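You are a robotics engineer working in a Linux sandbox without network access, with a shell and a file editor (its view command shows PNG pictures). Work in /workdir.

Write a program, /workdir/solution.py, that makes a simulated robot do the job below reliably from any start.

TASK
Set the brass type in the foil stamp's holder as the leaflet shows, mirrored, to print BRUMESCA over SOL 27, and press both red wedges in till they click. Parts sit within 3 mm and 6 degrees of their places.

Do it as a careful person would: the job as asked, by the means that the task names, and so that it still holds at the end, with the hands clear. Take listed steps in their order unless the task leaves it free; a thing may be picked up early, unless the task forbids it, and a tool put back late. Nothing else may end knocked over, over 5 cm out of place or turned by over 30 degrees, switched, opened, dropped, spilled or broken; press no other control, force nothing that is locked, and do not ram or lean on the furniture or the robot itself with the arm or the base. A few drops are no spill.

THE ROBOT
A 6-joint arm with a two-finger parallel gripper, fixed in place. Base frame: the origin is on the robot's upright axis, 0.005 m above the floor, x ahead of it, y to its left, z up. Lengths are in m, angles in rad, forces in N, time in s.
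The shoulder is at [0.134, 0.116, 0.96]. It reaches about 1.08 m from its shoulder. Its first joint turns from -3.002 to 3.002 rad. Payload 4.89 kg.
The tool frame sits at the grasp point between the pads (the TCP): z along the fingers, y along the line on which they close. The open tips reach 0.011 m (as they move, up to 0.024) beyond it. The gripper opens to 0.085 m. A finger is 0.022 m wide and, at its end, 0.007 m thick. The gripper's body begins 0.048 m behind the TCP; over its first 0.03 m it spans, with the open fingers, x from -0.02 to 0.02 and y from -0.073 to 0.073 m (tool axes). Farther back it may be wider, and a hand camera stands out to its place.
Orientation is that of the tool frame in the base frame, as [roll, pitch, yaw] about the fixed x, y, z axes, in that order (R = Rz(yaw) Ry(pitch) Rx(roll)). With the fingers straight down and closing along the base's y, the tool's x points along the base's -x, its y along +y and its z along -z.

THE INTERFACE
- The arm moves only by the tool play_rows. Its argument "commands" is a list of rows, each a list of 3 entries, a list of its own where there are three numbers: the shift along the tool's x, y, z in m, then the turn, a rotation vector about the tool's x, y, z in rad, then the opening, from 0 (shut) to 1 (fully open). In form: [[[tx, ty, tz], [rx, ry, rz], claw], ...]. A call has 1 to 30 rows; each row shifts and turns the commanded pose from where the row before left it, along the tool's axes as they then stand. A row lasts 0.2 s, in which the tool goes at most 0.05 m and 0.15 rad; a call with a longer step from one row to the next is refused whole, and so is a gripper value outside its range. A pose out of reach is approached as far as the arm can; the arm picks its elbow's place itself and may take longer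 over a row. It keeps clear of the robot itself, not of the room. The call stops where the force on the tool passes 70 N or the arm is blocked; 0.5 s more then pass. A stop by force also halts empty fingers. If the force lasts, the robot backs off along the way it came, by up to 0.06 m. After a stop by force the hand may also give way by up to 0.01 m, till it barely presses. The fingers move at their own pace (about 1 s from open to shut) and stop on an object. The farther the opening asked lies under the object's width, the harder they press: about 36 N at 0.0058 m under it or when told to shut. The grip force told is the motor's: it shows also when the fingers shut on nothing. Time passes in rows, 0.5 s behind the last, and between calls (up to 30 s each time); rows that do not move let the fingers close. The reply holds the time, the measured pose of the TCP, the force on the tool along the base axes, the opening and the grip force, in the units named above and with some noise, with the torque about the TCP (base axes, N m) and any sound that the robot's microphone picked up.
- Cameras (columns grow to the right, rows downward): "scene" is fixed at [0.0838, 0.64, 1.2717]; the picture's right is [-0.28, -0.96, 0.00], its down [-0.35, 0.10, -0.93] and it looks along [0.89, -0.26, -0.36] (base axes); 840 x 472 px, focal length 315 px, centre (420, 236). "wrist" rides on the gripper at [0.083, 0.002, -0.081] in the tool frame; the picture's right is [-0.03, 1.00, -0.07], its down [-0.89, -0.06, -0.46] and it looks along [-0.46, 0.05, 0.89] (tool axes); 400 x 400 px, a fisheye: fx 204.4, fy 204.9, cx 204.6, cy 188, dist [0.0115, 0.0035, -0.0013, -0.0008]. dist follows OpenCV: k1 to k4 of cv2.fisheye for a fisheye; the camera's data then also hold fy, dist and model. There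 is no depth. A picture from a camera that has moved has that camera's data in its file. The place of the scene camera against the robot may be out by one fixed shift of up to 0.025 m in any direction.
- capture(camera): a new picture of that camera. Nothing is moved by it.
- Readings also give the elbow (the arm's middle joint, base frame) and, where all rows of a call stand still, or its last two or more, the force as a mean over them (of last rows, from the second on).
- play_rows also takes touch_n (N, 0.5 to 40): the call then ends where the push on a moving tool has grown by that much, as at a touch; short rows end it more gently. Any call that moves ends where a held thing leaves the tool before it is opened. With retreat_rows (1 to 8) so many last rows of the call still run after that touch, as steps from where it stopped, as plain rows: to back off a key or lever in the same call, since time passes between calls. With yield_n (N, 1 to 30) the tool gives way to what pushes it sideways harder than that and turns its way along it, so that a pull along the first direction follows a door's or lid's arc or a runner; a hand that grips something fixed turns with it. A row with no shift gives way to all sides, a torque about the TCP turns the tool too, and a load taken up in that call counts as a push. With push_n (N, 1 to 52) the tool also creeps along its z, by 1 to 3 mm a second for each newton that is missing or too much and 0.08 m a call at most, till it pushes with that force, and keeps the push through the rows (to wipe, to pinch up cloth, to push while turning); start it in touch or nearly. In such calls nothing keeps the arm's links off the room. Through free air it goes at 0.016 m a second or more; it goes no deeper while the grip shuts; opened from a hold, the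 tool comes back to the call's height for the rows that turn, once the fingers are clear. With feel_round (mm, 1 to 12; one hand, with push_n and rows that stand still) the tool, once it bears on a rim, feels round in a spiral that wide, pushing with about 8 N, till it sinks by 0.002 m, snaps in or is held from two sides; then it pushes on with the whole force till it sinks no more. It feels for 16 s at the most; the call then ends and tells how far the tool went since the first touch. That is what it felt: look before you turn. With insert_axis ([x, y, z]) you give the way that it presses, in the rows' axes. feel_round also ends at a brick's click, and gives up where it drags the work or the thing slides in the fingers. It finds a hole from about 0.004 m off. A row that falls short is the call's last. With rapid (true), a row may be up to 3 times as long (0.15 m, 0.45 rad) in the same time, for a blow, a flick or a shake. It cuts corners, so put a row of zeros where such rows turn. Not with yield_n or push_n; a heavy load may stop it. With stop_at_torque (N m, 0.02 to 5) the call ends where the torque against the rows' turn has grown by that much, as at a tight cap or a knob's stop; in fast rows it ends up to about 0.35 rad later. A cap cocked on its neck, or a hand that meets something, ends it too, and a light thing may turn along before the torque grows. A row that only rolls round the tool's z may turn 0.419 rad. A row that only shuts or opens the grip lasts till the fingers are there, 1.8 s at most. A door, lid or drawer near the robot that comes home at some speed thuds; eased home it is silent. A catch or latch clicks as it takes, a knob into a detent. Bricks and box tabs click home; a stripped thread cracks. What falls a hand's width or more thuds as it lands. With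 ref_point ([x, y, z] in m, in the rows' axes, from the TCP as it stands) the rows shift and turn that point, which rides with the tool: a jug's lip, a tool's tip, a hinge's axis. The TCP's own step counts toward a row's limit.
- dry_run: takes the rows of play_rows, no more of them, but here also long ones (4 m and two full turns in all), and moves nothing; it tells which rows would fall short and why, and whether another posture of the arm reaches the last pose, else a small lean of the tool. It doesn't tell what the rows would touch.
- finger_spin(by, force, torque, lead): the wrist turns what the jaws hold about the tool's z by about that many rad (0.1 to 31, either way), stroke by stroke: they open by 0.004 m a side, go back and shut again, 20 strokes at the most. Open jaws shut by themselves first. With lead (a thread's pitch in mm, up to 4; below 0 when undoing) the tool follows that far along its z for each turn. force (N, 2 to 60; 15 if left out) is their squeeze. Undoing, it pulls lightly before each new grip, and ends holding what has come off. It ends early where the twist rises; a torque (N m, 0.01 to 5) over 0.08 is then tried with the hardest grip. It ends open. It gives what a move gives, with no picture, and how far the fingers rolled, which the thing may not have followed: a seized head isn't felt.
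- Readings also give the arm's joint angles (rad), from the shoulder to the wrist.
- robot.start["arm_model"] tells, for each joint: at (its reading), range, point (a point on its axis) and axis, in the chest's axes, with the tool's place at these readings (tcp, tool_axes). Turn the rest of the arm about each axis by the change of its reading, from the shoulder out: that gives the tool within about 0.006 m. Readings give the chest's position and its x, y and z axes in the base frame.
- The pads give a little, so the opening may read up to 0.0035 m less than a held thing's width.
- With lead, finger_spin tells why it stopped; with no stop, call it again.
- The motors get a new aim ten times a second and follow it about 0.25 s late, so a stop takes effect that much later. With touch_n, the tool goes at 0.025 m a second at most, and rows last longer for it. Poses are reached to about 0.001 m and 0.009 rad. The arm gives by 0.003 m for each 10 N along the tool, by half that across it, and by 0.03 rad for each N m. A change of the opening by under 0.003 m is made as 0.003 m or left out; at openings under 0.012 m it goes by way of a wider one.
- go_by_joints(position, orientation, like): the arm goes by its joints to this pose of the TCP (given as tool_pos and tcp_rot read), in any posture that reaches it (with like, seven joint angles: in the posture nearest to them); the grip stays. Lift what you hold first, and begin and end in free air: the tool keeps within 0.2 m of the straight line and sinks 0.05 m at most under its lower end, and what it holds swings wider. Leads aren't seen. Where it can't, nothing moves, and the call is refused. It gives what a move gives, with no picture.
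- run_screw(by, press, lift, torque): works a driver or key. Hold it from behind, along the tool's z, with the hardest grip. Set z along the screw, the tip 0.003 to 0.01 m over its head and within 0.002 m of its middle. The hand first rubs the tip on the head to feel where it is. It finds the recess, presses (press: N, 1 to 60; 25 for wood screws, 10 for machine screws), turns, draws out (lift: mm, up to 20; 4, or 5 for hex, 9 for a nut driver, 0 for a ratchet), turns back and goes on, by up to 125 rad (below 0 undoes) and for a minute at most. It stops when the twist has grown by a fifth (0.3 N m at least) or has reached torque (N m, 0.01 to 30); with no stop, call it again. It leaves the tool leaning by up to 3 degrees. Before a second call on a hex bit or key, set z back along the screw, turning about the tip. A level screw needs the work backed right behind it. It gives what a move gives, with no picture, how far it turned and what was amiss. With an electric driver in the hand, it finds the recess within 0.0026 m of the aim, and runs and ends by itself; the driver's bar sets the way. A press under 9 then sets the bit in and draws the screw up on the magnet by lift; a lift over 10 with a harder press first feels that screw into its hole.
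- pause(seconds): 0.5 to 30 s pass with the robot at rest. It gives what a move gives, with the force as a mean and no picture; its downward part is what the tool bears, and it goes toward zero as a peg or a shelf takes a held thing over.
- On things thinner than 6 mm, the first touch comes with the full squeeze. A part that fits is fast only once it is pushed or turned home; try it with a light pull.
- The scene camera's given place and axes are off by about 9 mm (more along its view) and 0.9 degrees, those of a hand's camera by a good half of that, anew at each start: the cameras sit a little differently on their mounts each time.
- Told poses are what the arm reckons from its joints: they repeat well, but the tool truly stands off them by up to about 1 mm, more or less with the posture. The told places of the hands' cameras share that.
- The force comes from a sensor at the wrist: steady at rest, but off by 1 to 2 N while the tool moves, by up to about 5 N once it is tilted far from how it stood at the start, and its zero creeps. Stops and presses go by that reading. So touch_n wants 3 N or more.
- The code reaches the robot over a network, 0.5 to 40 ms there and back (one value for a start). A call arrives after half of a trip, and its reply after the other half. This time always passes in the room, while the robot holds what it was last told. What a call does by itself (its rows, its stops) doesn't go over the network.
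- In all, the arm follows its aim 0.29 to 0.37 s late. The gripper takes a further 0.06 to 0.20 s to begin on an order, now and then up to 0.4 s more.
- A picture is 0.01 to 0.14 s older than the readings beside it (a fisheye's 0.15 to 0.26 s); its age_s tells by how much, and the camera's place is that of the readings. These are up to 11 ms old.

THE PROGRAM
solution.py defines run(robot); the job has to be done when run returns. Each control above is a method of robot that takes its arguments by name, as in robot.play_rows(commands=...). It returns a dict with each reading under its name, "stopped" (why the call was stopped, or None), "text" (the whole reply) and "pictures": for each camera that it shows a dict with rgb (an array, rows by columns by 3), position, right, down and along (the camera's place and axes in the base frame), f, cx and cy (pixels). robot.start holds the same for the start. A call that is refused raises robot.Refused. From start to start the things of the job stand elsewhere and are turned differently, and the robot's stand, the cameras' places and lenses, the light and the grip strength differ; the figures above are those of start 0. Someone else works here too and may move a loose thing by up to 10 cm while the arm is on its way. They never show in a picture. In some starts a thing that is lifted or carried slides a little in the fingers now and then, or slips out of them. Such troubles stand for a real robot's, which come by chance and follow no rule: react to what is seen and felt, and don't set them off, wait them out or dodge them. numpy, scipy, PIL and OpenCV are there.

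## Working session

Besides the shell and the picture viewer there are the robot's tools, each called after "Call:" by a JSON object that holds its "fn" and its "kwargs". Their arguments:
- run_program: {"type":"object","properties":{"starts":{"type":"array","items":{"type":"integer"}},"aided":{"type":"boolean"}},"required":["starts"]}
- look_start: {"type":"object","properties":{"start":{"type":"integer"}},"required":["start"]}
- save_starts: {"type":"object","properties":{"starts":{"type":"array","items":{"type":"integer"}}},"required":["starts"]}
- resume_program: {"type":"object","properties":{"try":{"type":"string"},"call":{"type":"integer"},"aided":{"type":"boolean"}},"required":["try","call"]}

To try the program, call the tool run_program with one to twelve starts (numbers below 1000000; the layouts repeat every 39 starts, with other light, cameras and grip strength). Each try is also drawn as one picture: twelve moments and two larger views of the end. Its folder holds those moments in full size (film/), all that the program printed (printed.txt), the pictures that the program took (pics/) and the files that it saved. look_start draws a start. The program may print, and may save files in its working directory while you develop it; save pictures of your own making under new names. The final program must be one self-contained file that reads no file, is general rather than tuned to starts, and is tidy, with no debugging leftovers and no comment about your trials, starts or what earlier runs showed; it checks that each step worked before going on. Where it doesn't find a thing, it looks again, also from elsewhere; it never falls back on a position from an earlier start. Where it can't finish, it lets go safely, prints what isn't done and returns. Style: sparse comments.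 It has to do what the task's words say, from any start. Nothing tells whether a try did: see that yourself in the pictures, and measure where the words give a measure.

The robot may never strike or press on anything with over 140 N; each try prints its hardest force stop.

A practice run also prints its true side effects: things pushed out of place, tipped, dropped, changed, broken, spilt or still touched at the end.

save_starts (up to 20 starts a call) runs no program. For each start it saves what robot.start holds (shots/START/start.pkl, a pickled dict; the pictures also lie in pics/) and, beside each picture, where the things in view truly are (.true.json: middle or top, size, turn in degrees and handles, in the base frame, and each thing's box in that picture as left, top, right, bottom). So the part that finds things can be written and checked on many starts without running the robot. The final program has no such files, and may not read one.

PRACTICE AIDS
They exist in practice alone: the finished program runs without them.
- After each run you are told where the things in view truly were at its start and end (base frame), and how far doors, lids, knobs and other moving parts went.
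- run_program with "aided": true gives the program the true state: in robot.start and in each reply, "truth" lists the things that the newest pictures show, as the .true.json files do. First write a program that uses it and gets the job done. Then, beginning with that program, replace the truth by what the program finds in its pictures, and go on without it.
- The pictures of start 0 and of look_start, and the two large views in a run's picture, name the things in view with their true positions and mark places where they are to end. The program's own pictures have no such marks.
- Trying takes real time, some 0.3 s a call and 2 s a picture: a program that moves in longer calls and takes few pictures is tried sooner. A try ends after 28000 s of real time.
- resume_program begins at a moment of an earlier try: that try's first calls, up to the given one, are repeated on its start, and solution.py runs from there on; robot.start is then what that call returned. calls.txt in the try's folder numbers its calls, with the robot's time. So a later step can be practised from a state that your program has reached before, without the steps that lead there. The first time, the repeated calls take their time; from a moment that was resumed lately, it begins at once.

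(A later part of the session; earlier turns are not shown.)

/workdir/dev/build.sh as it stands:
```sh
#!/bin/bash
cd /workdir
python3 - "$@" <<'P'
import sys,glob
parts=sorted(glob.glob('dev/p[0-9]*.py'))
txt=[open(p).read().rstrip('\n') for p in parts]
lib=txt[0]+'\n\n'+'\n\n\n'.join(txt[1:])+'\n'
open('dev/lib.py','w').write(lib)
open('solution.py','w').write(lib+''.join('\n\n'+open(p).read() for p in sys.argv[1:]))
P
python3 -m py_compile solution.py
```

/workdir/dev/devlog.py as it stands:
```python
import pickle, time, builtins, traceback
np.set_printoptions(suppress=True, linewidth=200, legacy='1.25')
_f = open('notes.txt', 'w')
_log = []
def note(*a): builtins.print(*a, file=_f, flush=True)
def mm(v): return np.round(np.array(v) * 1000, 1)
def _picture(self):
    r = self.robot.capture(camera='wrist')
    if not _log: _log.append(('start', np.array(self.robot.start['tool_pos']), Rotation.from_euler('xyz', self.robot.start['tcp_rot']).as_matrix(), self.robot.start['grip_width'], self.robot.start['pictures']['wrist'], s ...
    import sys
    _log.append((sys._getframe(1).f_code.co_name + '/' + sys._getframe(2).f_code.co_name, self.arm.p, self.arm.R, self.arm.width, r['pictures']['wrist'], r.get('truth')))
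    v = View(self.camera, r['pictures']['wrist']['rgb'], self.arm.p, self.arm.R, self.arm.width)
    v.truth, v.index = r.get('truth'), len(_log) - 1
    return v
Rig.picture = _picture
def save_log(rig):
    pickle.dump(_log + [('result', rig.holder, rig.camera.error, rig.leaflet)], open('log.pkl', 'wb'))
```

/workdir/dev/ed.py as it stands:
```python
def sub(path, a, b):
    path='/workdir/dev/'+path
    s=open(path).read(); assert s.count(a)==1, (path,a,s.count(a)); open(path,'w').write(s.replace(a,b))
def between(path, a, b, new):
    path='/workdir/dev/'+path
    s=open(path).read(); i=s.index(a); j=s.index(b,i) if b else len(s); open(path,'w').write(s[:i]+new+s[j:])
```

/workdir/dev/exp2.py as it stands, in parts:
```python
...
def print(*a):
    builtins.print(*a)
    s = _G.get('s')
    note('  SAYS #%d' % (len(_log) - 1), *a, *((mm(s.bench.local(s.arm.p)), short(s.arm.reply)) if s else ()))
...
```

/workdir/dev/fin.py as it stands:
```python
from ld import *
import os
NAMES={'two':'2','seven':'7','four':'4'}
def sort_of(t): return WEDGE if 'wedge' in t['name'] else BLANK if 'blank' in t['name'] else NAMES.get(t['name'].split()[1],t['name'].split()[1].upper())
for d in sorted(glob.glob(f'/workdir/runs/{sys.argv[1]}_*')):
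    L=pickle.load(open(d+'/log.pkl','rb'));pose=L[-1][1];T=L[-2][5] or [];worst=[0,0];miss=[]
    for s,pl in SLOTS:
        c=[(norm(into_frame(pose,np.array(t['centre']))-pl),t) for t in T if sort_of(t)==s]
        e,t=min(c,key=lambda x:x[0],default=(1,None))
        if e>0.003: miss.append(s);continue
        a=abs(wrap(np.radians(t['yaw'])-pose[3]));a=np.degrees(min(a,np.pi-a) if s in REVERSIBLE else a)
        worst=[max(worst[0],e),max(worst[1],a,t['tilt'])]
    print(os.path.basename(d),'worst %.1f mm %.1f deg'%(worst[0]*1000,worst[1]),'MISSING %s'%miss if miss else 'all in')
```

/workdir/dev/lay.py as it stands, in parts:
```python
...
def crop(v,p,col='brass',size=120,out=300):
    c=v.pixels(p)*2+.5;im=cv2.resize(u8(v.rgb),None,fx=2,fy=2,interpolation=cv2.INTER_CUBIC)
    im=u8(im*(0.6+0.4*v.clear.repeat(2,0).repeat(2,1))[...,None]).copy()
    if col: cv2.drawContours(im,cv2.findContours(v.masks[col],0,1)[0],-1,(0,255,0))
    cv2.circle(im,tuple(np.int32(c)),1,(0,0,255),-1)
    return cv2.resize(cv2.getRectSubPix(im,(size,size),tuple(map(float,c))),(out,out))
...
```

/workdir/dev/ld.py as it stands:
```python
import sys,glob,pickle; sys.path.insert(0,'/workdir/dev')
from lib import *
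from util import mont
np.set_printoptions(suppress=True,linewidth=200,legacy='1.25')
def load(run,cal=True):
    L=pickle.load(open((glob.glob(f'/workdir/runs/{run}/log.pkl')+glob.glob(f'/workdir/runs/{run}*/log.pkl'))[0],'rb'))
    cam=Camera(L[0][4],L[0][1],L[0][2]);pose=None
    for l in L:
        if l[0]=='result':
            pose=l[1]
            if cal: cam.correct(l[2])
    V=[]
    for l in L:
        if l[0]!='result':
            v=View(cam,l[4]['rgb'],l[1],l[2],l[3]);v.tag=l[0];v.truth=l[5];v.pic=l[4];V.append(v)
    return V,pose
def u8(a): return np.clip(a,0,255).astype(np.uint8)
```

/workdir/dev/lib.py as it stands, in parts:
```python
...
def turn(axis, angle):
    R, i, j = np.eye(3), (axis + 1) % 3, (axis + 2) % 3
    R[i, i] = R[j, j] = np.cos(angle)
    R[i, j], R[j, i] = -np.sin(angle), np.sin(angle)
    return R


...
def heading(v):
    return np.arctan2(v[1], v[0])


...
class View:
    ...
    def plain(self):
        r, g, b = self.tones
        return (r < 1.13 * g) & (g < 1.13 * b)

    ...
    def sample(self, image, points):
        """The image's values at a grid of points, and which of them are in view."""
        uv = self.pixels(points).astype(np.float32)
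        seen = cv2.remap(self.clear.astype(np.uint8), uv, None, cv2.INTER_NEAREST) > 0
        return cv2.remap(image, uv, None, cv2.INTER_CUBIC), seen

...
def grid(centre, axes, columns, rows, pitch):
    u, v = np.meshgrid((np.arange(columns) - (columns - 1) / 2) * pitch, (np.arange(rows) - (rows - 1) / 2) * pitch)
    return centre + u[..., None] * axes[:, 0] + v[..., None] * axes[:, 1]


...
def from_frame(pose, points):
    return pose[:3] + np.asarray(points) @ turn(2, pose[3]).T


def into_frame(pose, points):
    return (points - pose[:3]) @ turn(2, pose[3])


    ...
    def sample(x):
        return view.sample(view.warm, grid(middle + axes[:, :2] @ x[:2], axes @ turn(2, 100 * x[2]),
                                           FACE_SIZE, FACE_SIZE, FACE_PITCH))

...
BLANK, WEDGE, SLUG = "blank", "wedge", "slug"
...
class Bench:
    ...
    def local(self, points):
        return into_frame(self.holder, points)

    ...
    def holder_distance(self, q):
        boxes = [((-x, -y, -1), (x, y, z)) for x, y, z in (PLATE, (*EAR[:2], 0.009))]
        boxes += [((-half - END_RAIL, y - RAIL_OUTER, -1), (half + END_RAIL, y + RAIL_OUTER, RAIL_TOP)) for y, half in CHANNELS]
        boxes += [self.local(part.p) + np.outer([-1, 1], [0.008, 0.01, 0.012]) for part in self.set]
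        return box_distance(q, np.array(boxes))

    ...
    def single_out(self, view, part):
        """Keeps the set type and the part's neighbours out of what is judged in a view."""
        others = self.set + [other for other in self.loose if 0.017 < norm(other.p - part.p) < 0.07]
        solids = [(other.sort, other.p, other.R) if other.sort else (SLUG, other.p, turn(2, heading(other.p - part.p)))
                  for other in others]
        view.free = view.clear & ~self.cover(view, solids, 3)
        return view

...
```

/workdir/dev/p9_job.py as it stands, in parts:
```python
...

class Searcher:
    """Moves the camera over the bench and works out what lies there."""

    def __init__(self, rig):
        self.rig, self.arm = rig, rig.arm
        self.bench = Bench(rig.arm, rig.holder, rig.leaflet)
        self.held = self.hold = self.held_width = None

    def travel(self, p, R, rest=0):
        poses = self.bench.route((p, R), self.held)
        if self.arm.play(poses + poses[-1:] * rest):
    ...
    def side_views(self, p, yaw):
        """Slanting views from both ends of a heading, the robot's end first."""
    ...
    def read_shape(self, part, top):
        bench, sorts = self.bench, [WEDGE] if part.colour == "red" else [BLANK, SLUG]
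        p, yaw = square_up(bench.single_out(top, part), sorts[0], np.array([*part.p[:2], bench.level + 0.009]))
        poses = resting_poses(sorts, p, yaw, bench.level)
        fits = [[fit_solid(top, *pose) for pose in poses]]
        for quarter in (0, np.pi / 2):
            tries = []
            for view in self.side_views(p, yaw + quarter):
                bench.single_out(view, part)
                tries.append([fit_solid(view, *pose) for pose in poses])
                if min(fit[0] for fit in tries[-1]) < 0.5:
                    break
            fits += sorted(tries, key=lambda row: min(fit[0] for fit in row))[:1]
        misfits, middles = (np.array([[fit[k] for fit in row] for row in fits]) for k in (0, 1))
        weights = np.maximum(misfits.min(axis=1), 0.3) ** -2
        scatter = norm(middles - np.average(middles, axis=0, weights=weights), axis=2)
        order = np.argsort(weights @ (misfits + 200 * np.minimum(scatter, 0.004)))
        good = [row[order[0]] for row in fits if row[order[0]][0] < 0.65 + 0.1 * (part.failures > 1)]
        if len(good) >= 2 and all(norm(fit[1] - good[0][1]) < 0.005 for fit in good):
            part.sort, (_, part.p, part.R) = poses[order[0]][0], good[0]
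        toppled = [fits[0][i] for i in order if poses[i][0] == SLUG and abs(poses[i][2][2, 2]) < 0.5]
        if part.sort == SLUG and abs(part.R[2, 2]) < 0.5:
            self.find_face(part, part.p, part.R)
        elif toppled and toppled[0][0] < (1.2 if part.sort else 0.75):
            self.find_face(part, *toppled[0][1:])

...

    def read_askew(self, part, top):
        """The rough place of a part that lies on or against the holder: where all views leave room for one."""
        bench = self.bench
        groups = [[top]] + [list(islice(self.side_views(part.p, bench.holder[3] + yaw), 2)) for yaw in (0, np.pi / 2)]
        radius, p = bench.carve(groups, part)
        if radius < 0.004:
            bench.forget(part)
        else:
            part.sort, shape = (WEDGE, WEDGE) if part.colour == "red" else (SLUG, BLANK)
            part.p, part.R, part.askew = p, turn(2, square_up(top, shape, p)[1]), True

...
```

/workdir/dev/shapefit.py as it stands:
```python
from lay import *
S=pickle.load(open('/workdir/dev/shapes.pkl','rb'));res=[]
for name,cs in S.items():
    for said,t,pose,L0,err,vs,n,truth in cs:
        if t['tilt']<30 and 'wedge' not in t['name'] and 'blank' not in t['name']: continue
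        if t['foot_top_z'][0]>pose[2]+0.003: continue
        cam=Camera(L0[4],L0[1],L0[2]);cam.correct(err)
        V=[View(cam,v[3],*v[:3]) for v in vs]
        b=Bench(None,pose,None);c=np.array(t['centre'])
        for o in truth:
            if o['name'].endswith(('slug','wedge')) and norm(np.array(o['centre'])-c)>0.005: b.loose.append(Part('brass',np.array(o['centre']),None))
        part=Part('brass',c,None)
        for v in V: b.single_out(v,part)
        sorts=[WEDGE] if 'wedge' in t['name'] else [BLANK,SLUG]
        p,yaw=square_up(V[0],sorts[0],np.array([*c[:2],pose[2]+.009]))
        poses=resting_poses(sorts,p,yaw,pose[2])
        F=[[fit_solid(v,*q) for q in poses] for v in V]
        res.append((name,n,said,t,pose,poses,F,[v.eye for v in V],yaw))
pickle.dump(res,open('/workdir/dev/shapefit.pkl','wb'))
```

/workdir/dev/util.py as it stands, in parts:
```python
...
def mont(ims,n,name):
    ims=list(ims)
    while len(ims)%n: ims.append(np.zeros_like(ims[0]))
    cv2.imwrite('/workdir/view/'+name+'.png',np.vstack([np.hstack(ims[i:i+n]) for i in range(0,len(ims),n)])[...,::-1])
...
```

View /workdir/view/a.png

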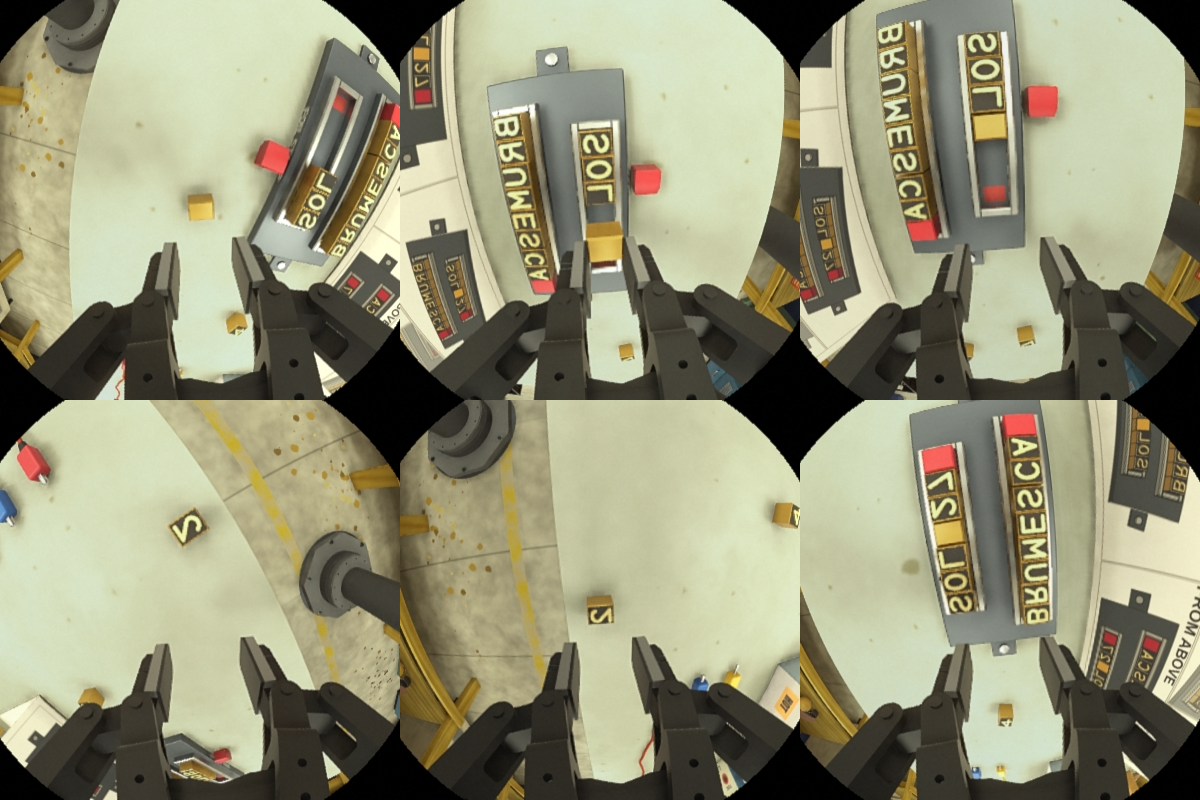

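```bash
cd /workdir && grep -n -i "blank" runs/026_start33/notes.txt | cut -c1-190; sed -n 66,80p runs/026_start33/notes.txt | cut -c1-170; grep -h "blank slug" runs/0*/notes.txt | grep -o "'blank slug', \[[^]]*\], [0-9]*" | awk '{print $NF}' | sort | uniq -c; python3 -c "
import json,glob
for t in json.load(open(glob.glob('shots/0/pics/*wrist*.true.json')[0]))[:20]:
    if 'blank' in str(t) or 'wedge' in str(t): print(t)
" | cut -c1-600; ls shots/0 shots/0/pics
```

```text
8:  inspect #26 slug  [ 67.8 -64.8  10. ] [0. 1. 0.] [('blank slug', [-0.3, 1.7, 0.6], 0)] 16
11:  inspect #31 blank  [  72.1 -103.5   10. ] [0. 1. 0.] [('blank slug', [0.1, -1.2, -0.4], 90)] 16
74:== 12 blank 630.2
75:  inspect #109 blank  [  71.5 -102.9   10. ] [0. 1. 0.] [('blank slug', [-0.4, -0.5, -0.4], 90)] 6
78:== 12 blank 668.8
79:  inspect #117 blank  [  72.9 -105.4    9. ] [0. 0. 1.] [('blank slug', [0.7, -1.2, -0.4], 180)] 6
== 10 O 569.8
  inspect #97 O  [-327.     5.2   12. ] [0. 0. 1.] [('letter o slug', [1.8, -0.5, 0.6], 0)] 8
  take [ 1.35  0.62  0.78 -0.    0.   -1.31]  skew 0.0 w 20.0 20.0 room 13.4 grip 21.8
  insert #99 seat [[-4.6, -0.5, 1.5]] 
== 11 L 601.2
  inspect #101 L  [-281.5 -138.8   12. ] [0. 0. 1.] [('letter l slug', [0.7, 0.7, 0.6], 0)] 7
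  take [ 1.26  0.48  0.78 -0.    0.    0.93]  skew 0.0 w 20.0 20.0 room 13.4 grip 22.0
  insert #103 seat [[-3.7, -0.4, -0.2]] 
== 12 blank 630.2
  inspect #109 blank  [  71.5 -102.9   10. ] [0. 1. 0.] [('blank slug', [-0.4, -0.5, -0.4], 90)] 6
    track #110 [ 0.6 -0.8  0. ]
  take [ 0.92  0.69  0.77  0.3  -0.38 -2.26]  skew 0.0 w 16.0 15.9 room 3.2 grip 24.2
== 12 blank 668.8
  inspect #117 blank  [  72.9 -105.4    9. ] [0. 0. 1.] [('blank slug', [0.7, -1.2, -0.4], 180)] 6
  take [ 0.77  0.61  0.77 -0.    0.   -0.47]  skew 0.0 w 20.0 20.0 room 12.4 grip 21.6
     55 0
      1 180
      9 90
shots/0:
pics
start.pkl

shots/0/pics:
000_scene.json
000_scene.png
000_scene.true.json
000_wrist.json
000_wrist.png
000_wrist.true.jsonTraceback (most recent call last):
  File "<string>", line 3, in <module>
    for t in json.load(open(glob.glob('shots/0/pics/*wrist*.true.json')[0]))[:20]:
             ~~~~~~~~~~~~~~~~~~~~~~~~~~~~~~~~~~~~~~~~~~~~~~~~~~~~~~~~~~~~~~~^^^^^
KeyError: slice(None, 20, None)
```

```bash
cd /workdir && python3 -c "
import json,glob
d=json.load(open('shots/0/pics/000_scene.true.json'))
print(list(d.keys()))
for k,v in d.items():
    if isinstance(v,list):
        for t in v:
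            if 'blank' in str(t) or 'letter o' in str(t) or 'letter b' in str(t): print(k,t)
    else: print(k,str(v)[:500])
" | cut -c1-700; ./py - <<'E'
from lay import *
V,pose=load('026_start33')
print([t for t in V[119].truth if 'blank' in t['name']])
a=from_frame(pose,[0.0678,-0.0665,0.009]);b=from_frame(pose,[0.072,-0.104,0.009])
mont([crop(V[i],a,None) for i in (21,22,23,24,25,26)]+[crop(V[i],b,None) for i in (105,106,108,113,114,118)],4,'a')
E
```

```text
['time_s', 'things']
time_s 0.0
things {'name': 'letter b slug', 'centre': [0.659, 0.498, 0.747], 'size': [0.016, 0.02, 0.024], 'yaw': -79.0, 'tilt': 0, 'foot_top_z': [0.735, 0.759], 'box': [405, 348, 415, 362]}
things {'name': 'letter o slug', 'centre': [0.909, 0.238, 0.747], 'size': [0.016, 0.02, 0.024], 'yaw': 138.0, 'tilt': 0, 'foot_top_z': [0.735, 0.759], 'box': [464, 282, 471, 291]}
things {'name': 'blank slug', 'centre': [1.013, 0.151, 0.744], 'size': [0.016, 0.02, 0.018], 'yaw': -25.0, 'tilt': 0, 'foot_top_z': [0.735, 0.753], 'box': [475, 266, 481, 273]}
[{'name': 'blank slug', 'centre': [0.402, 0.67, 0.798], 'size': [0.016, 0.02, 0.018], 'yaw': -6.0, 'tilt': 180, 'foot_top_z': [0.789, 0.807]}]
```

View /workdir/view/a.png

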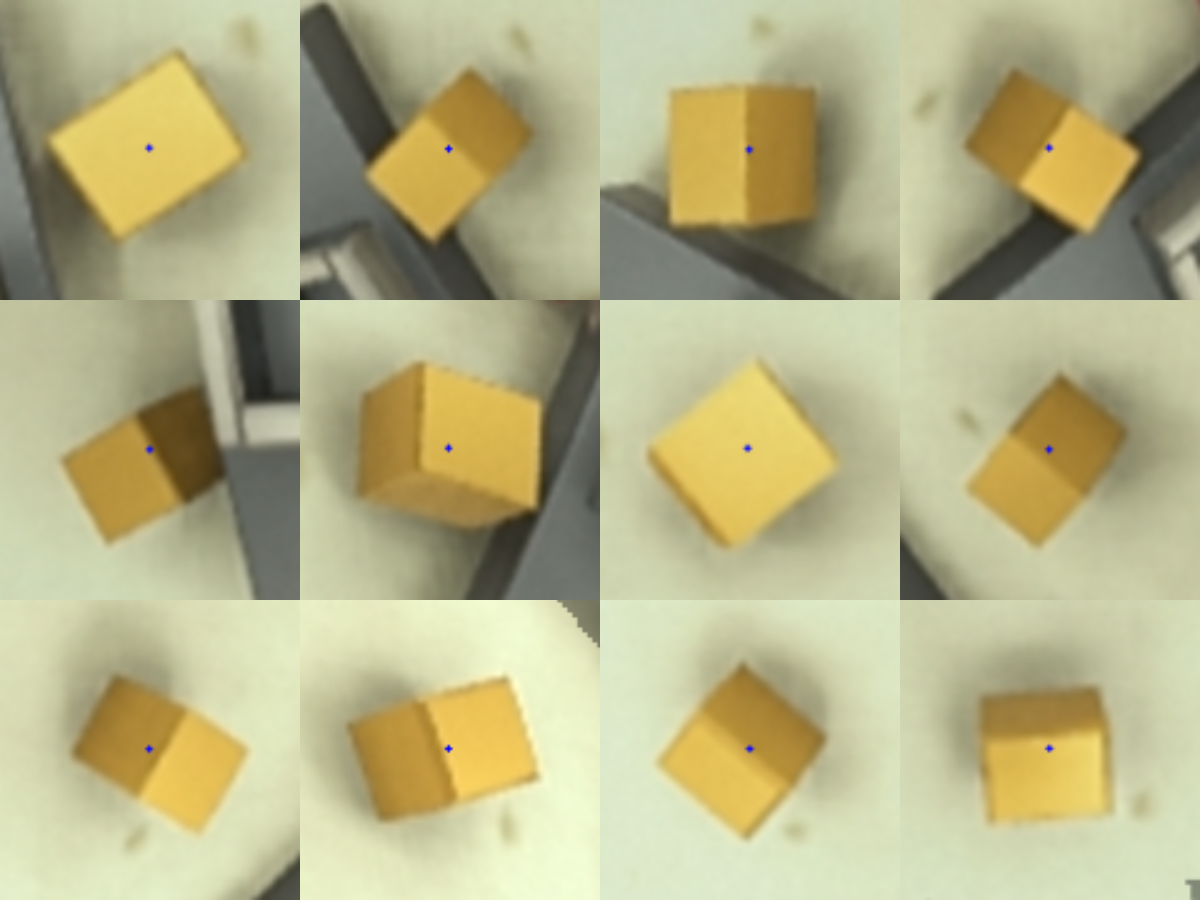

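```bash
cd /workdir && ./py dev/shapes.py > /dev/null; timeout 560 ./py dev/shapefit.py; cat > /tmp/a.py <<'E'
from lay import *
S=pickle.load(open('/workdir/dev/shapefit.pkl','rb'))
out=[]
for name,n,said,t,pose,poses,F,eyes,yaw in S:
    if 'wedge' in t['name']: continue
    c=np.array(t['centre']);M=np.array([[f[0] for f in r] for r in F])
    rows=[0]
    for q in (0,np.pi/2):
        d=turn(2,yaw+q)[:,0];cand=[i for i in range(1,len(F)) if abs((eyes[i]-c)@d)>abs((eyes[i]-c)@turn(2,yaw+q)[:,1])]
        if cand: rows.append(min(cand,key=lambda i:M[i].min()))
    m=M[rows];mid=np.array([[f[1] for f in F[i]] for i in rows]);w=np.maximum(m.min(1),.3)**-2
    sc=norm(mid-np.average(mid,axis=0,weights=w),axis=2);cost=w@(m+200*np.minimum(sc,.004))/w.sum()
    b=cost.argmin();ly=[i for i in np.argsort(cost) if poses[i][0]==SLUG and abs(poses[i][2][2,2])<.5][0]
    out.append((t['name'].split()[0].replace('figure','letter'),int(round(t['tilt'],-1)),poses[b][0],int(round(poses[b][2][2,2])),round(cost[ly]-cost[b],2),round(m[:,b].max(),2)))
for k in sorted(set(o[:4] for o in out)):
    print(k,sorted(o[4:] for o in out if o[:4]==k))
E
./py - < /tmp/a.py | cut -c1-900
```

```text
('blank', 0, 'blank', 1) [(0.53, 0.46), (0.57, 0.36), (0.57, 0.5), (0.58, 0.34), (0.58, 0.38), (0.58, 0.54), (0.59, 0.55), (0.61, 0.29), (0.61, 0.33), (0.61, 0.4), (0.61, 0.4), (0.62, 0.28), (0.63, 0.32), (0.63, 0.34), (0.64, 0.28), (0.64, 0.3), (0.64, 0.31), (0.64, 0.31), (0.64, 0.36), (0.64, 0.46), (0.65, 0.33), (0.65, 0.34), (0.65, 0.36), (0.65, 0.42), (0.65, 0.46), (0.66, 0.3), (0.67, 0.29), (0.67, 0.3), (0.68, 0.28), (0.68, 0.28), (0.68, 0.32), (0.68, 0.38), (0.68, 0.44), (0.68, 0.44), (0.68, 1.38), (0.69, 0.41), (0.69, 0.43), (0.69, 0.48), (0.7, 0.35), (0.7, 0.38), (0.7, 0.58), (0.7, 1.56), (0.71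, 0.29), (0.71, 0.3), (0.71, 0.3), (0.71, 0.33), (0.71, 0.5), (0.71, 1.3), (0.72, 0.35), (0.73, 0.28), (0.73, 0.38), (0.73, 0.46), (0.74, 0.34), (0.74, 0.41), (0.75, 0.52), (0.79, 0.3), (0.79, 0.42), (0.8, 1.44)]
('blank', 90, 'blank', 0) [(0.52, 0.79), (0.68, 0.7), (0.74, 0.3), (0.81, 0.32), (0.84, 0.32), (0.9, 0.36), (0.96, 0.29), (0.97, 0.32), (0.99, 0.31)]
('blank', 180, 'blank', 1) [(0.76, 0.34)]
('letter', 90, 'blank', 0) [(0.01, 0.83), (0.09, 0.85), (0.13, 0.84), (0.22, 0.84), (0.24, 0.84)]
('letter', 90, 'slug', 0) [(0.0, 0.33), (0.0, 0.38), (0.0, 0.43), (0.0, 0.44), (0.0, 0.44), (0.0, 0.44), (0.0, 0.45), (0.0, 0.46), (0.0, 0.46), (0.0, 0.46), (0.0, 0.46), (0.0, 0.46), (0.0, 0.46), (0.0, 0.47), (0.0, 0.49), (0.0, 0.49), (0.0, 0.49), (0.0, 0.5), (0.0, 0.5), (0.0, 0.51), (0.0, 0.53), (0.0, 0.53), (0.0, 0.56), (0.0, 0.59), (0.0, 0.6), (0.0, 0.61), (0.0, 0.62), (0.0, 0.63), (0.0, 0.63), (0.0, 0.64), (0.0, 0.64), (0.0, 0.68), (0.0, 0.71), (0.0, 0.75), (0.0, 0.76), (0.0, 0.78), (0.0, 0.78), (0.0, 0.85), (0.0, 0.86), (0.0, 0.9), (0.0, 0.92), (0.0, 0.99)]
('letter', 180, 'blank', 1) [(0.28, 0.47)]
('letter', 180, 'slug', -1) [(0.41, 0.67), (0.41, 0.7), (0.42, 0.66), (0.48, 0.35), (0.48, 0.42), (0.54, 0.4), (0.58, 0.72), (0.59, 0.44), (0.59, 0.47), (0.59, 0.68), (0.6, 0.62), (0.63, 0.43), (0.66, 0.36), (0.66, 0.51), (0.73, 0.44)]
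```

```bash
cd /workdir && ./py - <<'E'
from ed import *
between('p9_job.py','        order = np.argsort(weights @','    def read_askew','''        costs = np.average(misfits + 200 * np.minimum(scatter, 0.004), axis=0, weights=weights)
        order = np.argsort(costs)
        good = [row[order[0]] for row in fits if row[order[0]][0] < 0.65 + 0.1 * (part.failures > 1)]
        if len(good) >= 2 and all(norm(fit[1] - good[0][1]) < 0.005 for fit in good):
            part.sort, (_, part.p, part.R) = poses[order[0]][0], good[0]
        rivals = [fits[0][i] for i in order if toppled(poses[i][0], poses[i][2]) and costs[i] < costs.min() + 0.36]
        if toppled(part.sort, part.R):
            self.find_face(part, part.p, part.R)
        elif rivals and rivals[0][0] < (1.2 if part.sort else 0.75):
            self.find_face(part, *rivals[0][1:])

    def find_face(self, part, p, R):
        """Looks at the ends of what may be a toppled slug: it has its letter at one, and the other is plain."""
        bench, middle, axis = self.bench, p - 0.00075 * R[:, 2], R[:, 2]
        contrast = {}
        for view in self.side_views(middle, heading(axis)):
            end = int(np.sign((view.eye - middle) @ axis))
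            face = grid(middle + end * 0.01125 * axis, R, 9, 11, 0.001)
            sight_lines = bench.local(np.linspace(face, view.eye, 60)).reshape(-1, 3)
            free = view.sample(np.float32(bench.single_out(view, part).free), face)[0].mean()
            if free > 0.9 and bench.holder_distance(sight_lines).min() > 0.001:
                contrast[end] = np.log(view.sample(view.grey, face)[0] + 10).std()
            if len(contrast) == 2 or (toppled(part.sort, part.R) and contrast.get(end, 1) < 0.08):
                break
        if contrast.get(-1, 0.1) > contrast.get(1, 0.1):
            p, R = 2 * middle - p, R @ turn(0, np.pi)
        if toppled(part.sort, part.R) or max(contrast.values(), default=0) > 0.15:
            part.sort, part.p, part.R = SLUG, p, R

''')
sub('p9_job.py','''

class Searcher:''','''

def toppled(sort, R):
    return sort == SLUG and abs(R[2, 2]) < 0.5


class Searcher:''')
E
dev/build.sh dev/devlog.py dev/exp2.py
```

```text
(no output)
```

Call:
{"fn": "run_program", "kwargs": {"starts": [34,35,36,37,38], "aided": true}}

```text
start 34: the program ran to its end; ended at 698 s after 449 calls; force stops 0; side effects: none; picture: runs/027_start34/film.png
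truly, at the start (base frame, m): letter b slug middle [0.379, 0.478, 0.746], turned 55.0 degrees; letter r slug middle [0.212, 0.595, 0.746], turned 55.0 degrees; letter u slug middle [0.675, 0.56, 0.746], turned 144.0 degrees; letter m slug middle [0.132, 0.504, 0.746], turned -130.0 degrees; letter e slug middle [0.59, 0.52, 0.746], turned 126.0 degrees; letter s slug middle [0.203, 0.699, 0.746], turned 25.0 degrees; letter c slug middle [0.492, 0.492, 0.746], turned -2.0 degrees; letter a slug middle [0.594, 0.583, 0.746], turned 138.0 degrees; letter s slug middle [0.457, 0.713, 0.746], turned 162.0 degrees; letter o slug middle [0.453, 0.535, 0.746], turned 58.0 degrees; letter l slug middle [0.072, 0.766, 0.746], turned -9.0 degrees; blank slug middle [0.771, 0.704, 0.743], turned -66.0 degrees; figure two slug middle [0.281, 0.646, 0.746], turned -123.0 degrees; figure seven slug middle [0.41, 0.538, 0.746], turned -160.0 degrees; locking wedge middle [0.552, 0.565, 0.742], turned 62.0 degrees; locking wedge middle [0.592, 0.665, 0.742], turned 172.0 degrees
truly, at the end (base frame, m): letter b slug middle [0.5, 0.67, 0.758], turned -3.0 degrees; letter r slug middle [0.484, 0.671, 0.758], turned -3.0 degrees; letter u slug middle [0.468, 0.672, 0.758], turned -3.0 degrees; letter m slug middle [0.452, 0.673, 0.758], turned -3.0 degrees; letter e slug middle [0.436, 0.674, 0.758], turned -3.0 degrees; letter s slug middle [0.203, 0.699, 0.746], turned 25.0 degrees; letter c slug middle [0.402, 0.675, 0.758], turned -3.0 degrees; letter a slug middle [0.35, 0.546, 0.742], turned -13.0 degrees; letter s slug middle [0.42, 0.675, 0.758], turned -3.0 degrees; letter o slug middle [0.453, 0.535, 0.746], turned 58.0 degrees; letter l slug middle [0.072, 0.766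, 0.746], turned -9.0 degrees; blank slug middle [0.771, 0.704, 0.743], turned -66.0 degrees; figure two slug middle [0.281, 0.646, 0.746], turned -123.0 degrees; figure seven slug middle [0.413, 0.539, 0.746], turned -147.0 degrees; locking wedge middle [0.552, 0.565, 0.742], turned 62.0 degrees; locking wedge middle [0.592, 0.665, 0.742], turned 172.0 degrees
A: it has slipped out of the fingers
A: it has slipped out of the fingers
A: it is no longer where it was seen
A: it is no longer where it was seen
A: it is no longer where it was seen
A: it is no longer where it was seen
A: it is no longer where it was seen
A: it is no longer where it was seen
A: it is no longer where it was seen
A: it is no longer where it was seen
Not done: it is no longer where it was seen.
Still to set: A, wedge, S, O, L, blank, 2, 7, wedge
Wedges still to press: 2

start 35: the program ran to its end; ended at 676 s after 394 calls; force stops 0; side effects: none; picture: runs/027_start35/film.png
truly, at the start (base frame, m): letter b slug middle [0.667, 0.372, 0.745], turned -117.0 degrees; letter r slug middle [0.556, 0.207, 0.745], turned -119.0 degrees; letter u slug middle [0.741, 0.229, 0.745], turned 85.0 degrees; letter m slug middle [0.794, 0.097, 0.745], turned -59.0 degrees; letter e slug middle [0.678, 0.233, 0.745], turned -121.0 degrees; letter s slug middle [0.508, 0.246, 0.745], turned -46.0 degrees; letter c slug middle [0.688, 0.153, 0.745], turned -130.0 degrees; letter a slug middle [0.842, 0.169, 0.745], turned -133.0 degrees; letter s slug middle [0.626, 0.135, 0.745], turned 30.0 degrees; letter o slug middle [0.32, 0.364, 0.745], turned -115.0 degrees; letter l slug middle [0.729, 0.125, 0.745], turned 140.0 degrees; blank slug middle [0.362, 0.552, 0.743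], turned 134.0 degrees; figure two slug middle [0.538, 0.454, 0.745], turned 104.0 degrees; figure seven slug middle [0.479, 0.308, 0.745], turned -57.0 degrees; locking wedge middle [0.739, 0.291, 0.741], turned 163.0 degrees; locking wedge middle [0.487, 0.445, 0.741], turned 13.0 degrees
truly, at the end (base frame, m): letter b slug middle [0.669, 0.306, 0.757], turned -36.0 degrees; letter r slug middle [0.656, 0.316, 0.757], turned -36.0 degrees; letter u slug middle [0.643, 0.325, 0.757], turned -37.0 degrees; letter m slug middle [0.63, 0.335, 0.757], turned -37.0 degrees; letter e slug middle [0.616, 0.345, 0.757], turned -37.0 degrees; letter s slug middle [0.604, 0.354, 0.757], turned 143.0 degrees; letter c slug middle [0.59, 0.364, 0.757], turned -37.0 degrees; letter a slug middle [0.578, 0.374, 0.757], turned -37.0 degrees; letter s slug middle [0.624, 0.272, 0.757], turned 143.0 degrees; letter o slug middle [0.611, 0.282, 0.757], turned -37.0 degrees; letter l slug middle [0.598, 0.291, 0.757], turned -36.0 degrees; blank slug middle [0.585, 0.301, 0.755], turned 144.0 degrees; figure two slug middle [0.572, 0.311, 0.757], turned -37.0 degrees; figure seven slug middle [0.559, 0.321, 0.757], turned -37.0 degrees; locking wedge middle [0.564, 0.383, 0.756], turned -37.0 degrees; locking wedge middle [0.545, 0.33, 0.756], turned -37.0 degrees
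blank: it is no longer where it was seen
Both lines are set and locked.

start 36: the program ran to its end; ended at 786 s after 447 calls; force stops 0; side effects: none; picture: runs/027_start36/film.png
truly, at the start (base frame, m): letter b slug middle [0.839, -0.124, 0.753], turned 156.0 degrees; letter r slug middle [0.744, 0.027, 0.753], turned 15.0 degrees; letter u slug middle [0.559, -0.208, 0.753], turned 125.0 degrees; letter m slug middle [0.93, 0.028, 0.753], turned 50.0 degrees; letter e slug middle [0.854, 0.142, 0.753], turned 151.0 degrees; letter s slug middle [0.599, -0.171, 0.753], turned 88.0 degrees; letter c slug middle [0.755, -0.06, 0.753], turned -109.0 degrees; letter a slug middle [0.402, -0.386, 0.753], turned -146.0 degrees; letter s slug middle [0.611, -0.269, 0.753], turned 48.0 degrees; letter o slug middle [0.619, -0.046, 0.753], turned -41.0 degrees; letter l slug middle [0.593, -0.097, 0.753], turned -134.0 degrees; blank slug middle [0.587, -0.329, 0.75], turned 145.0 degrees; figure two slug middle [0.649, -0.122, 0.753], turned -156.0 degrees; figure seven slug middle [0.392, -0.346, 0.753], turned -150.0 degrees; locking wedge middle [0.731, -0.292, 0.749], turned 120.0 degrees; red plug middle [0.347, -0.425, 0.748], turned -132.0 degrees
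truly, at the end (base frame, m): letter b slug middle [0.686, -0.272, 0.765], turned -132.0 degrees; letter r slug middle [0.697, -0.261, 0.765], turned -132.0 degrees; letter u slug middle [0.707, -0.248, 0.765], turned -132.0 degrees; letter m slug middle [0.718, -0.237, 0.765], turned -131.0 degrees; letter e slug middle [0.729, -0.224, 0.765], turned -132.0 degrees; letter s slug middle [0.656, -0.225, 0.765], turned -132.0 degrees; letter c slug middle [0.751, -0.2, 0.765], turned -131.0 degrees; letter a slug middle [0.762, -0.187, 0.765], turned -132.0 degrees; letter s slug middle [0.74, -0.212, 0.765], turned -132.0 degrees; letter o slug middle [0.666, -0.212, 0.765], turned 48.0 degrees; letter l slug middle [0.677, -0.2, 0.765], turned -132.0 degrees; blank slug middle [0.688, -0.188, 0.762], turned -132.0 degrees; figure two slug middle [0.7, -0.176, 0.765], turned -131.0 degrees; figure seven slug middle [0.71, -0.163, 0.765], turned -131.0 degrees; locking wedge middle [0.772, -0.175, 0.763], turned 49.0 degrees; locking wedge middle [0.721, -0.151, 0.763], turned -131.0 degrees
A: it has slipped out of the fingers
wedge: it did not lift
Both lines are set and locked.

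start 37: the program ran to its end; ended at 869 s after 491 calls; force stops 0; side effects: none; picture: runs/027_start37/film.png
truly, at the start (base frame, m): letter b slug middle [0.629, -0.333, 0.753], turned 33.0 degrees; letter r slug middle [0.656, -0.057, 0.753], turned 21.0 degrees; letter u slug middle [0.494, -0.343, 0.753], turned -29.0 degrees; letter m slug middle [0.696, -0.483, 0.753], turned -144.0 degrees; letter e slug middle [0.725, 0.147, 0.753], turned -139.0 degrees; letter s slug middle [0.719, -0.021, 0.753], turned 29.0 degrees; letter c slug middle [0.672, 0.021, 0.753], turned -90.0 degrees; letter a slug middle [0.559, -0.196, 0.753], turned -164.0 degrees; letter s slug middle [0.77, 0.051, 0.753], turned 46.0 degrees; letter o slug middle [0.84, 0.041, 0.753], turned 136.0 degrees; letter l slug middle [0.499, -0.285, 0.753], turned -66.0 degrees; blank slug middle [0.624, -0.094, 0.75], turned -50.0 degrees; figure two slug middle [0.704, -0.361, 0.753], turned 102.0 degrees; figure seven slug middle [0.73, -0.261, 0.753], turned -62.0 degrees; locking wedge middle [0.755, -0.232, 0.749], turned 141.0 degrees; locking wedge middle [0.823, -0.155, 0.749], turned 153.0 degrees
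truly, at the end (base frame, m): letter b slug middle [0.699, -0.242, 0.765], turned -122.0 degrees; letter r slug middle [0.707, -0.228, 0.765], turned -122.0 degrees; letter u slug middle [0.716, -0.214, 0.765], turned -122.0 degrees; letter m slug middle [0.725, -0.201, 0.765], turned -122.0 degrees; letter e slug middle [0.733, -0.188, 0.765], turned -122.0 degrees; letter s slug middle [0.742, -0.174, 0.765], turned 58.0 degrees; letter c slug middle [0.752, -0.16, 0.765], turned -122.0 degrees; letter a slug middle [0.76, -0.146, 0.765], turned -123.0 degrees; letter s slug middle [0.662, -0.199, 0.765], turned 58.0 degrees; letter o slug middle [0.67, -0.185, 0.765], turned -122.0 degrees; letter l slug middle [0.679, -0.172, 0.765], turned -122.0 degrees; blank slug middle [0.688, -0.158, 0.762], turned 58.0 degrees; figure two slug middle [0.697, -0.144, 0.765], turned -122.0 degrees; figure seven slug middle [0.706, -0.13, 0.765], turned -122.0 degrees; locking wedge middle [0.715, -0.117, 0.764], turned -122.0 degrees; locking wedge middle [0.769, -0.132, 0.764], turned -122.0 degrees
wedge: the fingers did not close on it squarely
wedge: it does not go into the channel
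Both lines are set and locked.

start 38: the program ran to its end; ended at 792 s after 476 calls; force stops 0; side effects: none; picture: runs/027_start38/film.png
truly, at the start (base frame, m): letter b slug middle [0.302, 0.506, 0.754], turned 133.0 degrees; letter r slug middle [0.142, 0.714, 0.754], turned -21.0 degrees; letter u slug middle [-0.02, 0.498, 0.754], turned 56.0 degrees; letter m slug middle [0.512, 0.684, 0.754], turned 60.0 degrees; letter e slug middle [0.489, 0.524, 0.754], turned 176.0 degrees; letter s slug middle [0.141, 0.477, 0.754], turned 116.0 degrees; letter c slug middle [0.099, 0.811, 0.754], turned 74.0 degrees; letter a slug middle [0.4, 0.669, 0.754], turned 63.0 degrees; letter s slug middle [0.166, 0.554, 0.754], turned -78.0 degrees; letter o slug middle [0.649, 0.436, 0.754], turned -76.0 degrees; letter l slug middle [0.542, 0.565, 0.754], turned 117.0 degrees; blank slug middle [0.212, 0.588, 0.751], turned 13.0 degrees; figure two slug middle [0.408, 0.435, 0.754], turned -78.0 degrees; figure seven slug middle [0.72, 0.576, 0.754], turned -21.0 degrees; locking wedge middle [0.523, 0.494, 0.75], turned -20.0 degrees; locking wedge middle [0.572, 0.502, 0.75], turned -2.0 degrees
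truly, at the end (base frame, m): letter b slug middle [0.421, 0.63, 0.766], turned -8.0 degrees; letter r slug middle [0.405, 0.632, 0.766], turned -8.0 degrees; letter u slug middle [0.39, 0.634, 0.766], turned -8.0 degrees; letter m slug middle [0.373, 0.637, 0.766], turned -8.0 degrees; letter e slug middle [0.357, 0.639, 0.766], turned -8.0 degrees; letter s slug middle [0.398, 0.579, 0.766], turned 172.0 degrees; letter c slug middle [0.325, 0.644, 0.766], turned -8.0 degrees; letter a slug middle [0.309, 0.646, 0.766], turned -8.0 degrees; letter s slug middle [0.342, 0.641, 0.766], turned -8.0 degrees; letter o slug middle [0.382, 0.581, 0.766], turned -8.0 degrees; letter l slug middle [0.366, 0.583, 0.766], turned -8.0 degrees; blank slug middle [0.35, 0.585, 0.763], turned 172.0 degrees; figure two slug middle [0.334, 0.588, 0.766], turned -8.0 degrees; figure seven slug middle [0.318, 0.59, 0.766], turned -8.0 degrees; locking wedge middle [0.293, 0.648, 0.765], turned -8.0 degrees; locking wedge middle [0.301, 0.593, 0.765], turned -8.0 degrees
B: it has slipped out of the fingers
2: it has slipped out of the fingers
Both lines are set and locked.
```

```bash
cd /workdir && ./py dev/fin.py 027; grep -A60 "== 7 A" runs/027_start34/notes.txt | cut -c1-150 | head -48; echo; grep -B8 -A12 "squarely" runs/027_start37/notes.txt | cut -c1-220;  grep -B4 -A4 "no longer" runs/027_start35/notes.txt | cut -c1-160
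```

```text
027_start34 worst 1.6 mm 0.2 deg MISSING ['A', 'wedge', 'S', 'O', 'L', 'blank', '2', '7', 'wedge']
027_start35 worst 1.8 mm 0.8 deg all in
027_start36 worst 1.2 mm 0.5 deg MISSING ['wedge']
027_start37 worst 1.9 mm 0.9 deg all in
027_start38 worst 1.6 mm 0.3 deg all in
== 7 A 297.8
  inspect #48 A  [163.1 -54.2  12. ] [0. 0. 1.] [('letter a slug', [-1.1, 0.3, 0.1], 0)] 11
  take [ 0.65  0.68  0.77 -0.    0.   -1.38]  skew 0.0 w 20.0 20.0 room 7.7 grip 41.4
  insert #49 seat [] 
  SAYS #49 A: it has slipped out of the fingers [-58.  27.  85.] 315.8 f[1.7, 0.8, -0.1] w0.0133 stopped in row 29: the held thing left the tool; the 
    carve #56 brass 10.1 [-46.9 -20.1  29. ] [1, 2, 2]
  inspect #56 slug ASKEW [-46.9 -20.1  29. ] [0. 0. 1.] [('letter a slug', [1.2, 4.2, 3.1], 140)] 12
  take [ 0.91  0.6   0.78 -0.    0.    0.63] ROUGH skew 0.0 w 18.0 15.9 room 5.0 grip 40.4
== 7 A 353.2
  inspect #64 slug  [-92.5 -96.1  10. ] [0. 1. 0.] [('letter a slug', [0.3, -1.1, 0.1], 90)] 11
  take [ 0.75  0.4   0.76 -0.35  0.33  0.73]  skew 0.0 w 16.0 15.9 room 4.1 grip 40.9
  SAYS #65 A: it has slipped out of the fingers [ -93.8 -135.2   85.4] 380.5 f[1.5, 0.9, -0.2] w0.0089 stopped in row 7: the held thing left the tool;
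== 7 A 385.5
  inspect #76 slug  [ -23.7 -133.1    8. ] [-1.  0.  0.] [('letter a slug', [-0.1, -0.9, 0.1], 90)] 11
  take [ 0.76  0.5   0.77 -0.    0.    0.23] ROUGH skew 0.58 w 20.0 27.4 room 5.0 grip 41.0
== 7 A 422.5
  inspect #79 7  [ -14.7 -108.7   12. ] [0. 0. 1.] [('figure seven slug', [-0.7, -0.0, 0.1], 0)] 11
  SURVEY #85 (0.04, 0.19) 10
  inspect #88 blank  [333.6  76.4   9. ] [0. 0. 1.] [('blank slug', [-0.5, 0.2, 0.1], 0)] 10
  inspect #89 4  [203.3  -5.7  12. ] [0. 0. 1.] [('figure four slug', [-0.2, -0.5, 0.1], 0)] 10
  inspect #95 slug  [ -77.5 -105.2    8. ] [-1.  0.  0.] [('letter a slug', [-0.2, -0.1, 0.1], 90)] 10
    track #96 None
  take [ 0.91  0.4   0.76 -0.47 -0.11 -0.21]  skew 0.0 w 20.0 30.7 room 4.3 grip 0.2
  SAYS #96 A: it is no longer where it was seen [ -84.8 -112.5   85.2] 473.1 f[1.9, 1.6, -0.5] w0.0307 
== 7 A 475.7
  inspect #103 slug  [ -77.2 -105.8    8. ] [-1.  0.  0.] [('letter a slug', [0.1, -0.7, 0.1], 90)] 10
    track #104 None
  take [ 0.91  0.4   0.76 -0.47 -0.1  -0.2 ]  skew 0.0 w 20.0 30.7 room 4.3 grip 0.0
  SAYS #104 A: it is no longer where it was seen [ -83.6 -113.1   85.3] 494.0 f[1.0, 2.4, -0.9] w0.0307 
== 7 A 496.6
  inspect #111 slug  [ -78.2 -104.9    8. ] [-1.  0.  0.] [('letter a slug', [-0.9, 0.3, 0.1], 90)] 10
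    track #112 None
  take [ 0.91  0.4   0.76 -0.47 -0.1  -0.2 ]  skew 0.0 w 20.0 30.7 room 4.3 grip 0.1
  SAYS #112 A: it is no longer where it was seen [ -84.8 -112.8   85.8] 515.5 f[2.5, 1.8, -0.8] w0.0307 
== 7 A 518.1
  inspect #119 slug  [ -78.3 -104.3    8. ] [-1.  0.  0.] [('letter a slug', [-0.9, 0.8, 0.1], 90)] 10
  DRAG [ 0.87  0.5   0.77 -0.    0.    2.27] [54.1 26.   0. ] [-24.5 -78.6   8. ]
== 7 A 548.5
  inspect #126 slug  [-25.2 -79.1   8. ] [-1.  0.  0.] [('letter a slug', [-0.5, 0.1, 0.1], 90)] 10
  take [ 0.82  0.55  0.77 -0.    0.   -1.72]  skew 0.0 w 22.5 23.7 room 5.1 grip 39.5
== 7 A 586.5
  inspect #134 slug  [ -77.9 -105.2    8. ] [-1.  0.  0.] [('letter a slug', [-0.6, -0.0, 0.1], 90)] 10
    track #135 None
  take [ 0.81  0.39  0.76 -0.47  0.12  0.23]  skew 0.0 w 20.0 31.1 room 4.3 grip 0.1
  SAYS #135 A: it is no longer where it was seen [ -82.3 -115.2   85.5] 606.8 f[1.2, 1.8, -1.3] w0.0311 
== 7 A 609.4
  inspect #142 slug  [ -76.9 -105.6    8. ] [-1.  0.  0.] [('letter a slug', [0.4, -0.5, 0.1], 90)] 10
    track #143 None

  take [-0.62  0.42  0.78 -0.    0.    0.91]  skew 0.0 w 20.0 20.0 room 13.4 grip 23.5
  insert #47 seat [[-3.4, 0.5, -0.1]] 
== 8 wedge 301.6
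  inspect #51 wedge  [26.9 69.5  6.9] [-1.   0.   0.1] [('locking wedge', [0.7, 0.2, -0.6], 84)] 10
  take [-0.52  0.71  0.77  0.3   0.05 -0.15]  skew 0.0 w 20.0 20.0 room 2.9 grip 23.9
== 8 wedge 335.5
  inspect #56 wedge  [  56.7 -105.1    6.9] [-1.   0.   0.1] [('locking wedge', [0.0, 0.8, -0.6], 84)] 10
  take [-0.73  0.52  0.77  0.45  0.38  2.49]  skew 0.0 w 20.0 31.3 room 4.3 grip 0.1
  SAYS #57 wedge: the fingers did not close on it squarely [ 66.4 -96.7  30.1] 357.2 f[-1.0, -2.2, 0.4] w0.0313 
== 8 wedge 361.0
  inspect #61 wedge  [-73.9  85.1   6.9] [-1.   0.   0.1] [('locking wedge', [-0.4, 0.2, -0.6], 84)] 10
    track #62 [-0.   1.7  0. ]
  take [-0.37  0.67  0.77 -0.    0.   -0.09]  skew 0.0 w 20.0 20.0 room 8.9 grip 23.8
== 8 wedge 393.6
  inspect #66 wedge  [-168.5   29.8    6.9] [-1.   0.   0.1] [('locking wedge', [0.0, 0.7, -0.6], 84)] 10
  take [-0.4   0.7   0.77  0.33  0.49  2.2 ]  skew -0.2 w 20.0 21.5 room 2.8 grip 31.5
== 8 wedge 428.2
  inspect #72 wedge  [-168.3   29.    10.5] [0. 0. 1.] [('locking wedge', [0.3, -0.0, 1.0], 90)] 10
  take [-0.24  0.66  0.78 -0.    0.   -1.2 ]  skew 0.0 w 20.0 21.2 room 13.4 grip 31.1
  insert #74 seat [[-0.1, 0.3, 7.1], [-0.2, 0.3, 7.1], [-0.3, 0.4, 6.7], [-1.9, 0.3, 8.8], [-2.1, 1.8, 8.9], [-2.0, -1.4, 8.7]] RETRY
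  SAYS #74 wedge: it does not go into the channel [-72.3  25.5  57.2] 475.0 f[0.7, -0.4, 0.6] w0.0212 stopped in row 6: the force on the tool changed by as much as was aske
  SURVEY #78 (0.04, 0.19) 6
  inspect #83 blank  [-327.6   40.6    9. ] [0. 0. 1.] [] 7
    track #84 None
  take [ 0.87  0.52  0.77 -0.    0.    1.49]  skew 0.0 w 20.0 31.3 room 12.4 grip 0.0
  SAYS #84 blank: it is no longer where it was seen [-333.2   41.2   84.5] 498.6 f[-0.2, -0.4, 0.6] w0.0313 
== 12 blank 501.5
  inspect #88 blank  [-388.2   62.3    9. ] [0. 0. 1.] [('blank slug', [-0.3, -0.1, -0.0], 0)] 6
  take [ 0.96  0.55  0.77 -0.    0.    1.23]  skew 0.0 w 20.0 20.1 room 12.4 grip 18.3
  insert #90 seat [[-3.6, 0.4, -0.1]] 
```

```bash
cd /workdir && ./py - <<'E'
from lay import *
V,pose=load('027_start34')
a=from_frame(pose,[-0.0775,-0.105,0.008])
ims=[cv2.resize(u8(V[96].rgb),(300,300)),crop(V[96],a,size=200),crop(V[135],a,size=200),crop(V[77],from_frame(pose,[-0.0237,-0.133,0.008]),size=300)]
V,pose=load('027_start37')
a=from_frame(pose,[0.0567,-0.105,0.008]);b=from_frame(pose,[-0.1685,0.03,0.008])
ims+=[crop(V[57],a,'red',300),crop(V[58],a,'red',200),crop(V[67],b,'red',300),crop(V[68],b,'red',400)]+[crop(V[i],b,'red') for i in (69,70,71,72)]
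for i in (56,57,58,66,67,68,69): print(i,V[i].tag,[((into_frame(pose,np.array(t['centre']))*1000).round(),round(t['yaw']-np.degrees(pose[3])),t['tilt']) for t in V[i].truth if 'wedge' in t['name']])
mont(ims,4,'a')
E
grep -A14 "does not go" runs/027_start37/notes.txt | cut -c1-160
```

```text
56 look/look_at [(array([  57., -105.,    8.]), 128, 84), (array([-74.,  86.,   8.]), 275, 84)]
57 look/sight [(array([  57., -105.,    8.]), 128, 84), (array([-74.,  86.,   8.]), 275, 84)]
58 look/look_at [(array([  70., -156.,    8.]), 134, 84), (array([-74.,  86.,   8.]), 275, 84)]
66 look/look_at [(array([  70., -156.,    8.]), 134, 84), (array([-168.,   30.,    8.]), 141, 84)]
67 look/sight [(array([  70., -156.,    8.]), 134, 84), (array([-168.,   30.,    8.]), 141, 84)]
68 look/lay_aside [(array([  70., -156.,    8.]), 134, 84), (array([-168.,   29.,   72.]), 214, 86)]
69 look/look_at [(array([  70., -156.,    8.]), 134, 84), (array([-168.,   29.,   10.]), 216, 90)]
  SAYS #74 wedge: it does not go into the channel [-72.3  25.5  57.2] 475.0 f[0.7, -0.4, 0.6] w0.0212 stopped in row 6: the force on the tool changed by as much
== 8 wedge 488.1
  inspect #79 wedge  [-168.2  -29.6   10. ] [0. 1. 0.] [('locking wedge', [0.6, 1.1, 0.5], 90)] 10
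    track #80 [ 1.1 -0.8  0. ]
  take [-0.26  0.73  0.77  0.46  0.13  2.89]  skew 0.0 w 16.0 15.9 room 4.1 grip 25.7
== 8 wedge 522.0
  inspect #86 wedge  [-152.8  -89.1   10.5] [0. 0. 1.] [('locking wedge', [0.1, 0.7, -0.0], 0)] 10
  take [-0.19  0.55  0.78 -0.    0.    0.46]  skew 0.0 w 20.0 20.0 room 13.4 grip 23.9
  insert #88 seat [[-0.6, 0.9, 1.3]] 
  HEARD snap {'push_n': 28} 569.3
  PRESS 1 9
== 9 S 571.7
  inspect #91 S  [-220.4  -67.9   12. ] [0. 0. 1.] [('letter s slug', [1.0, -0.3, 0.5], 0)] 9
  take [-0.11  0.6   0.78 -0.    0.    0.91]  skew 0.0 w 20.0 20.0 room 13.4 grip 25.1
  insert #93 seat [[-3.4, 0.1, 0.3]] 
```

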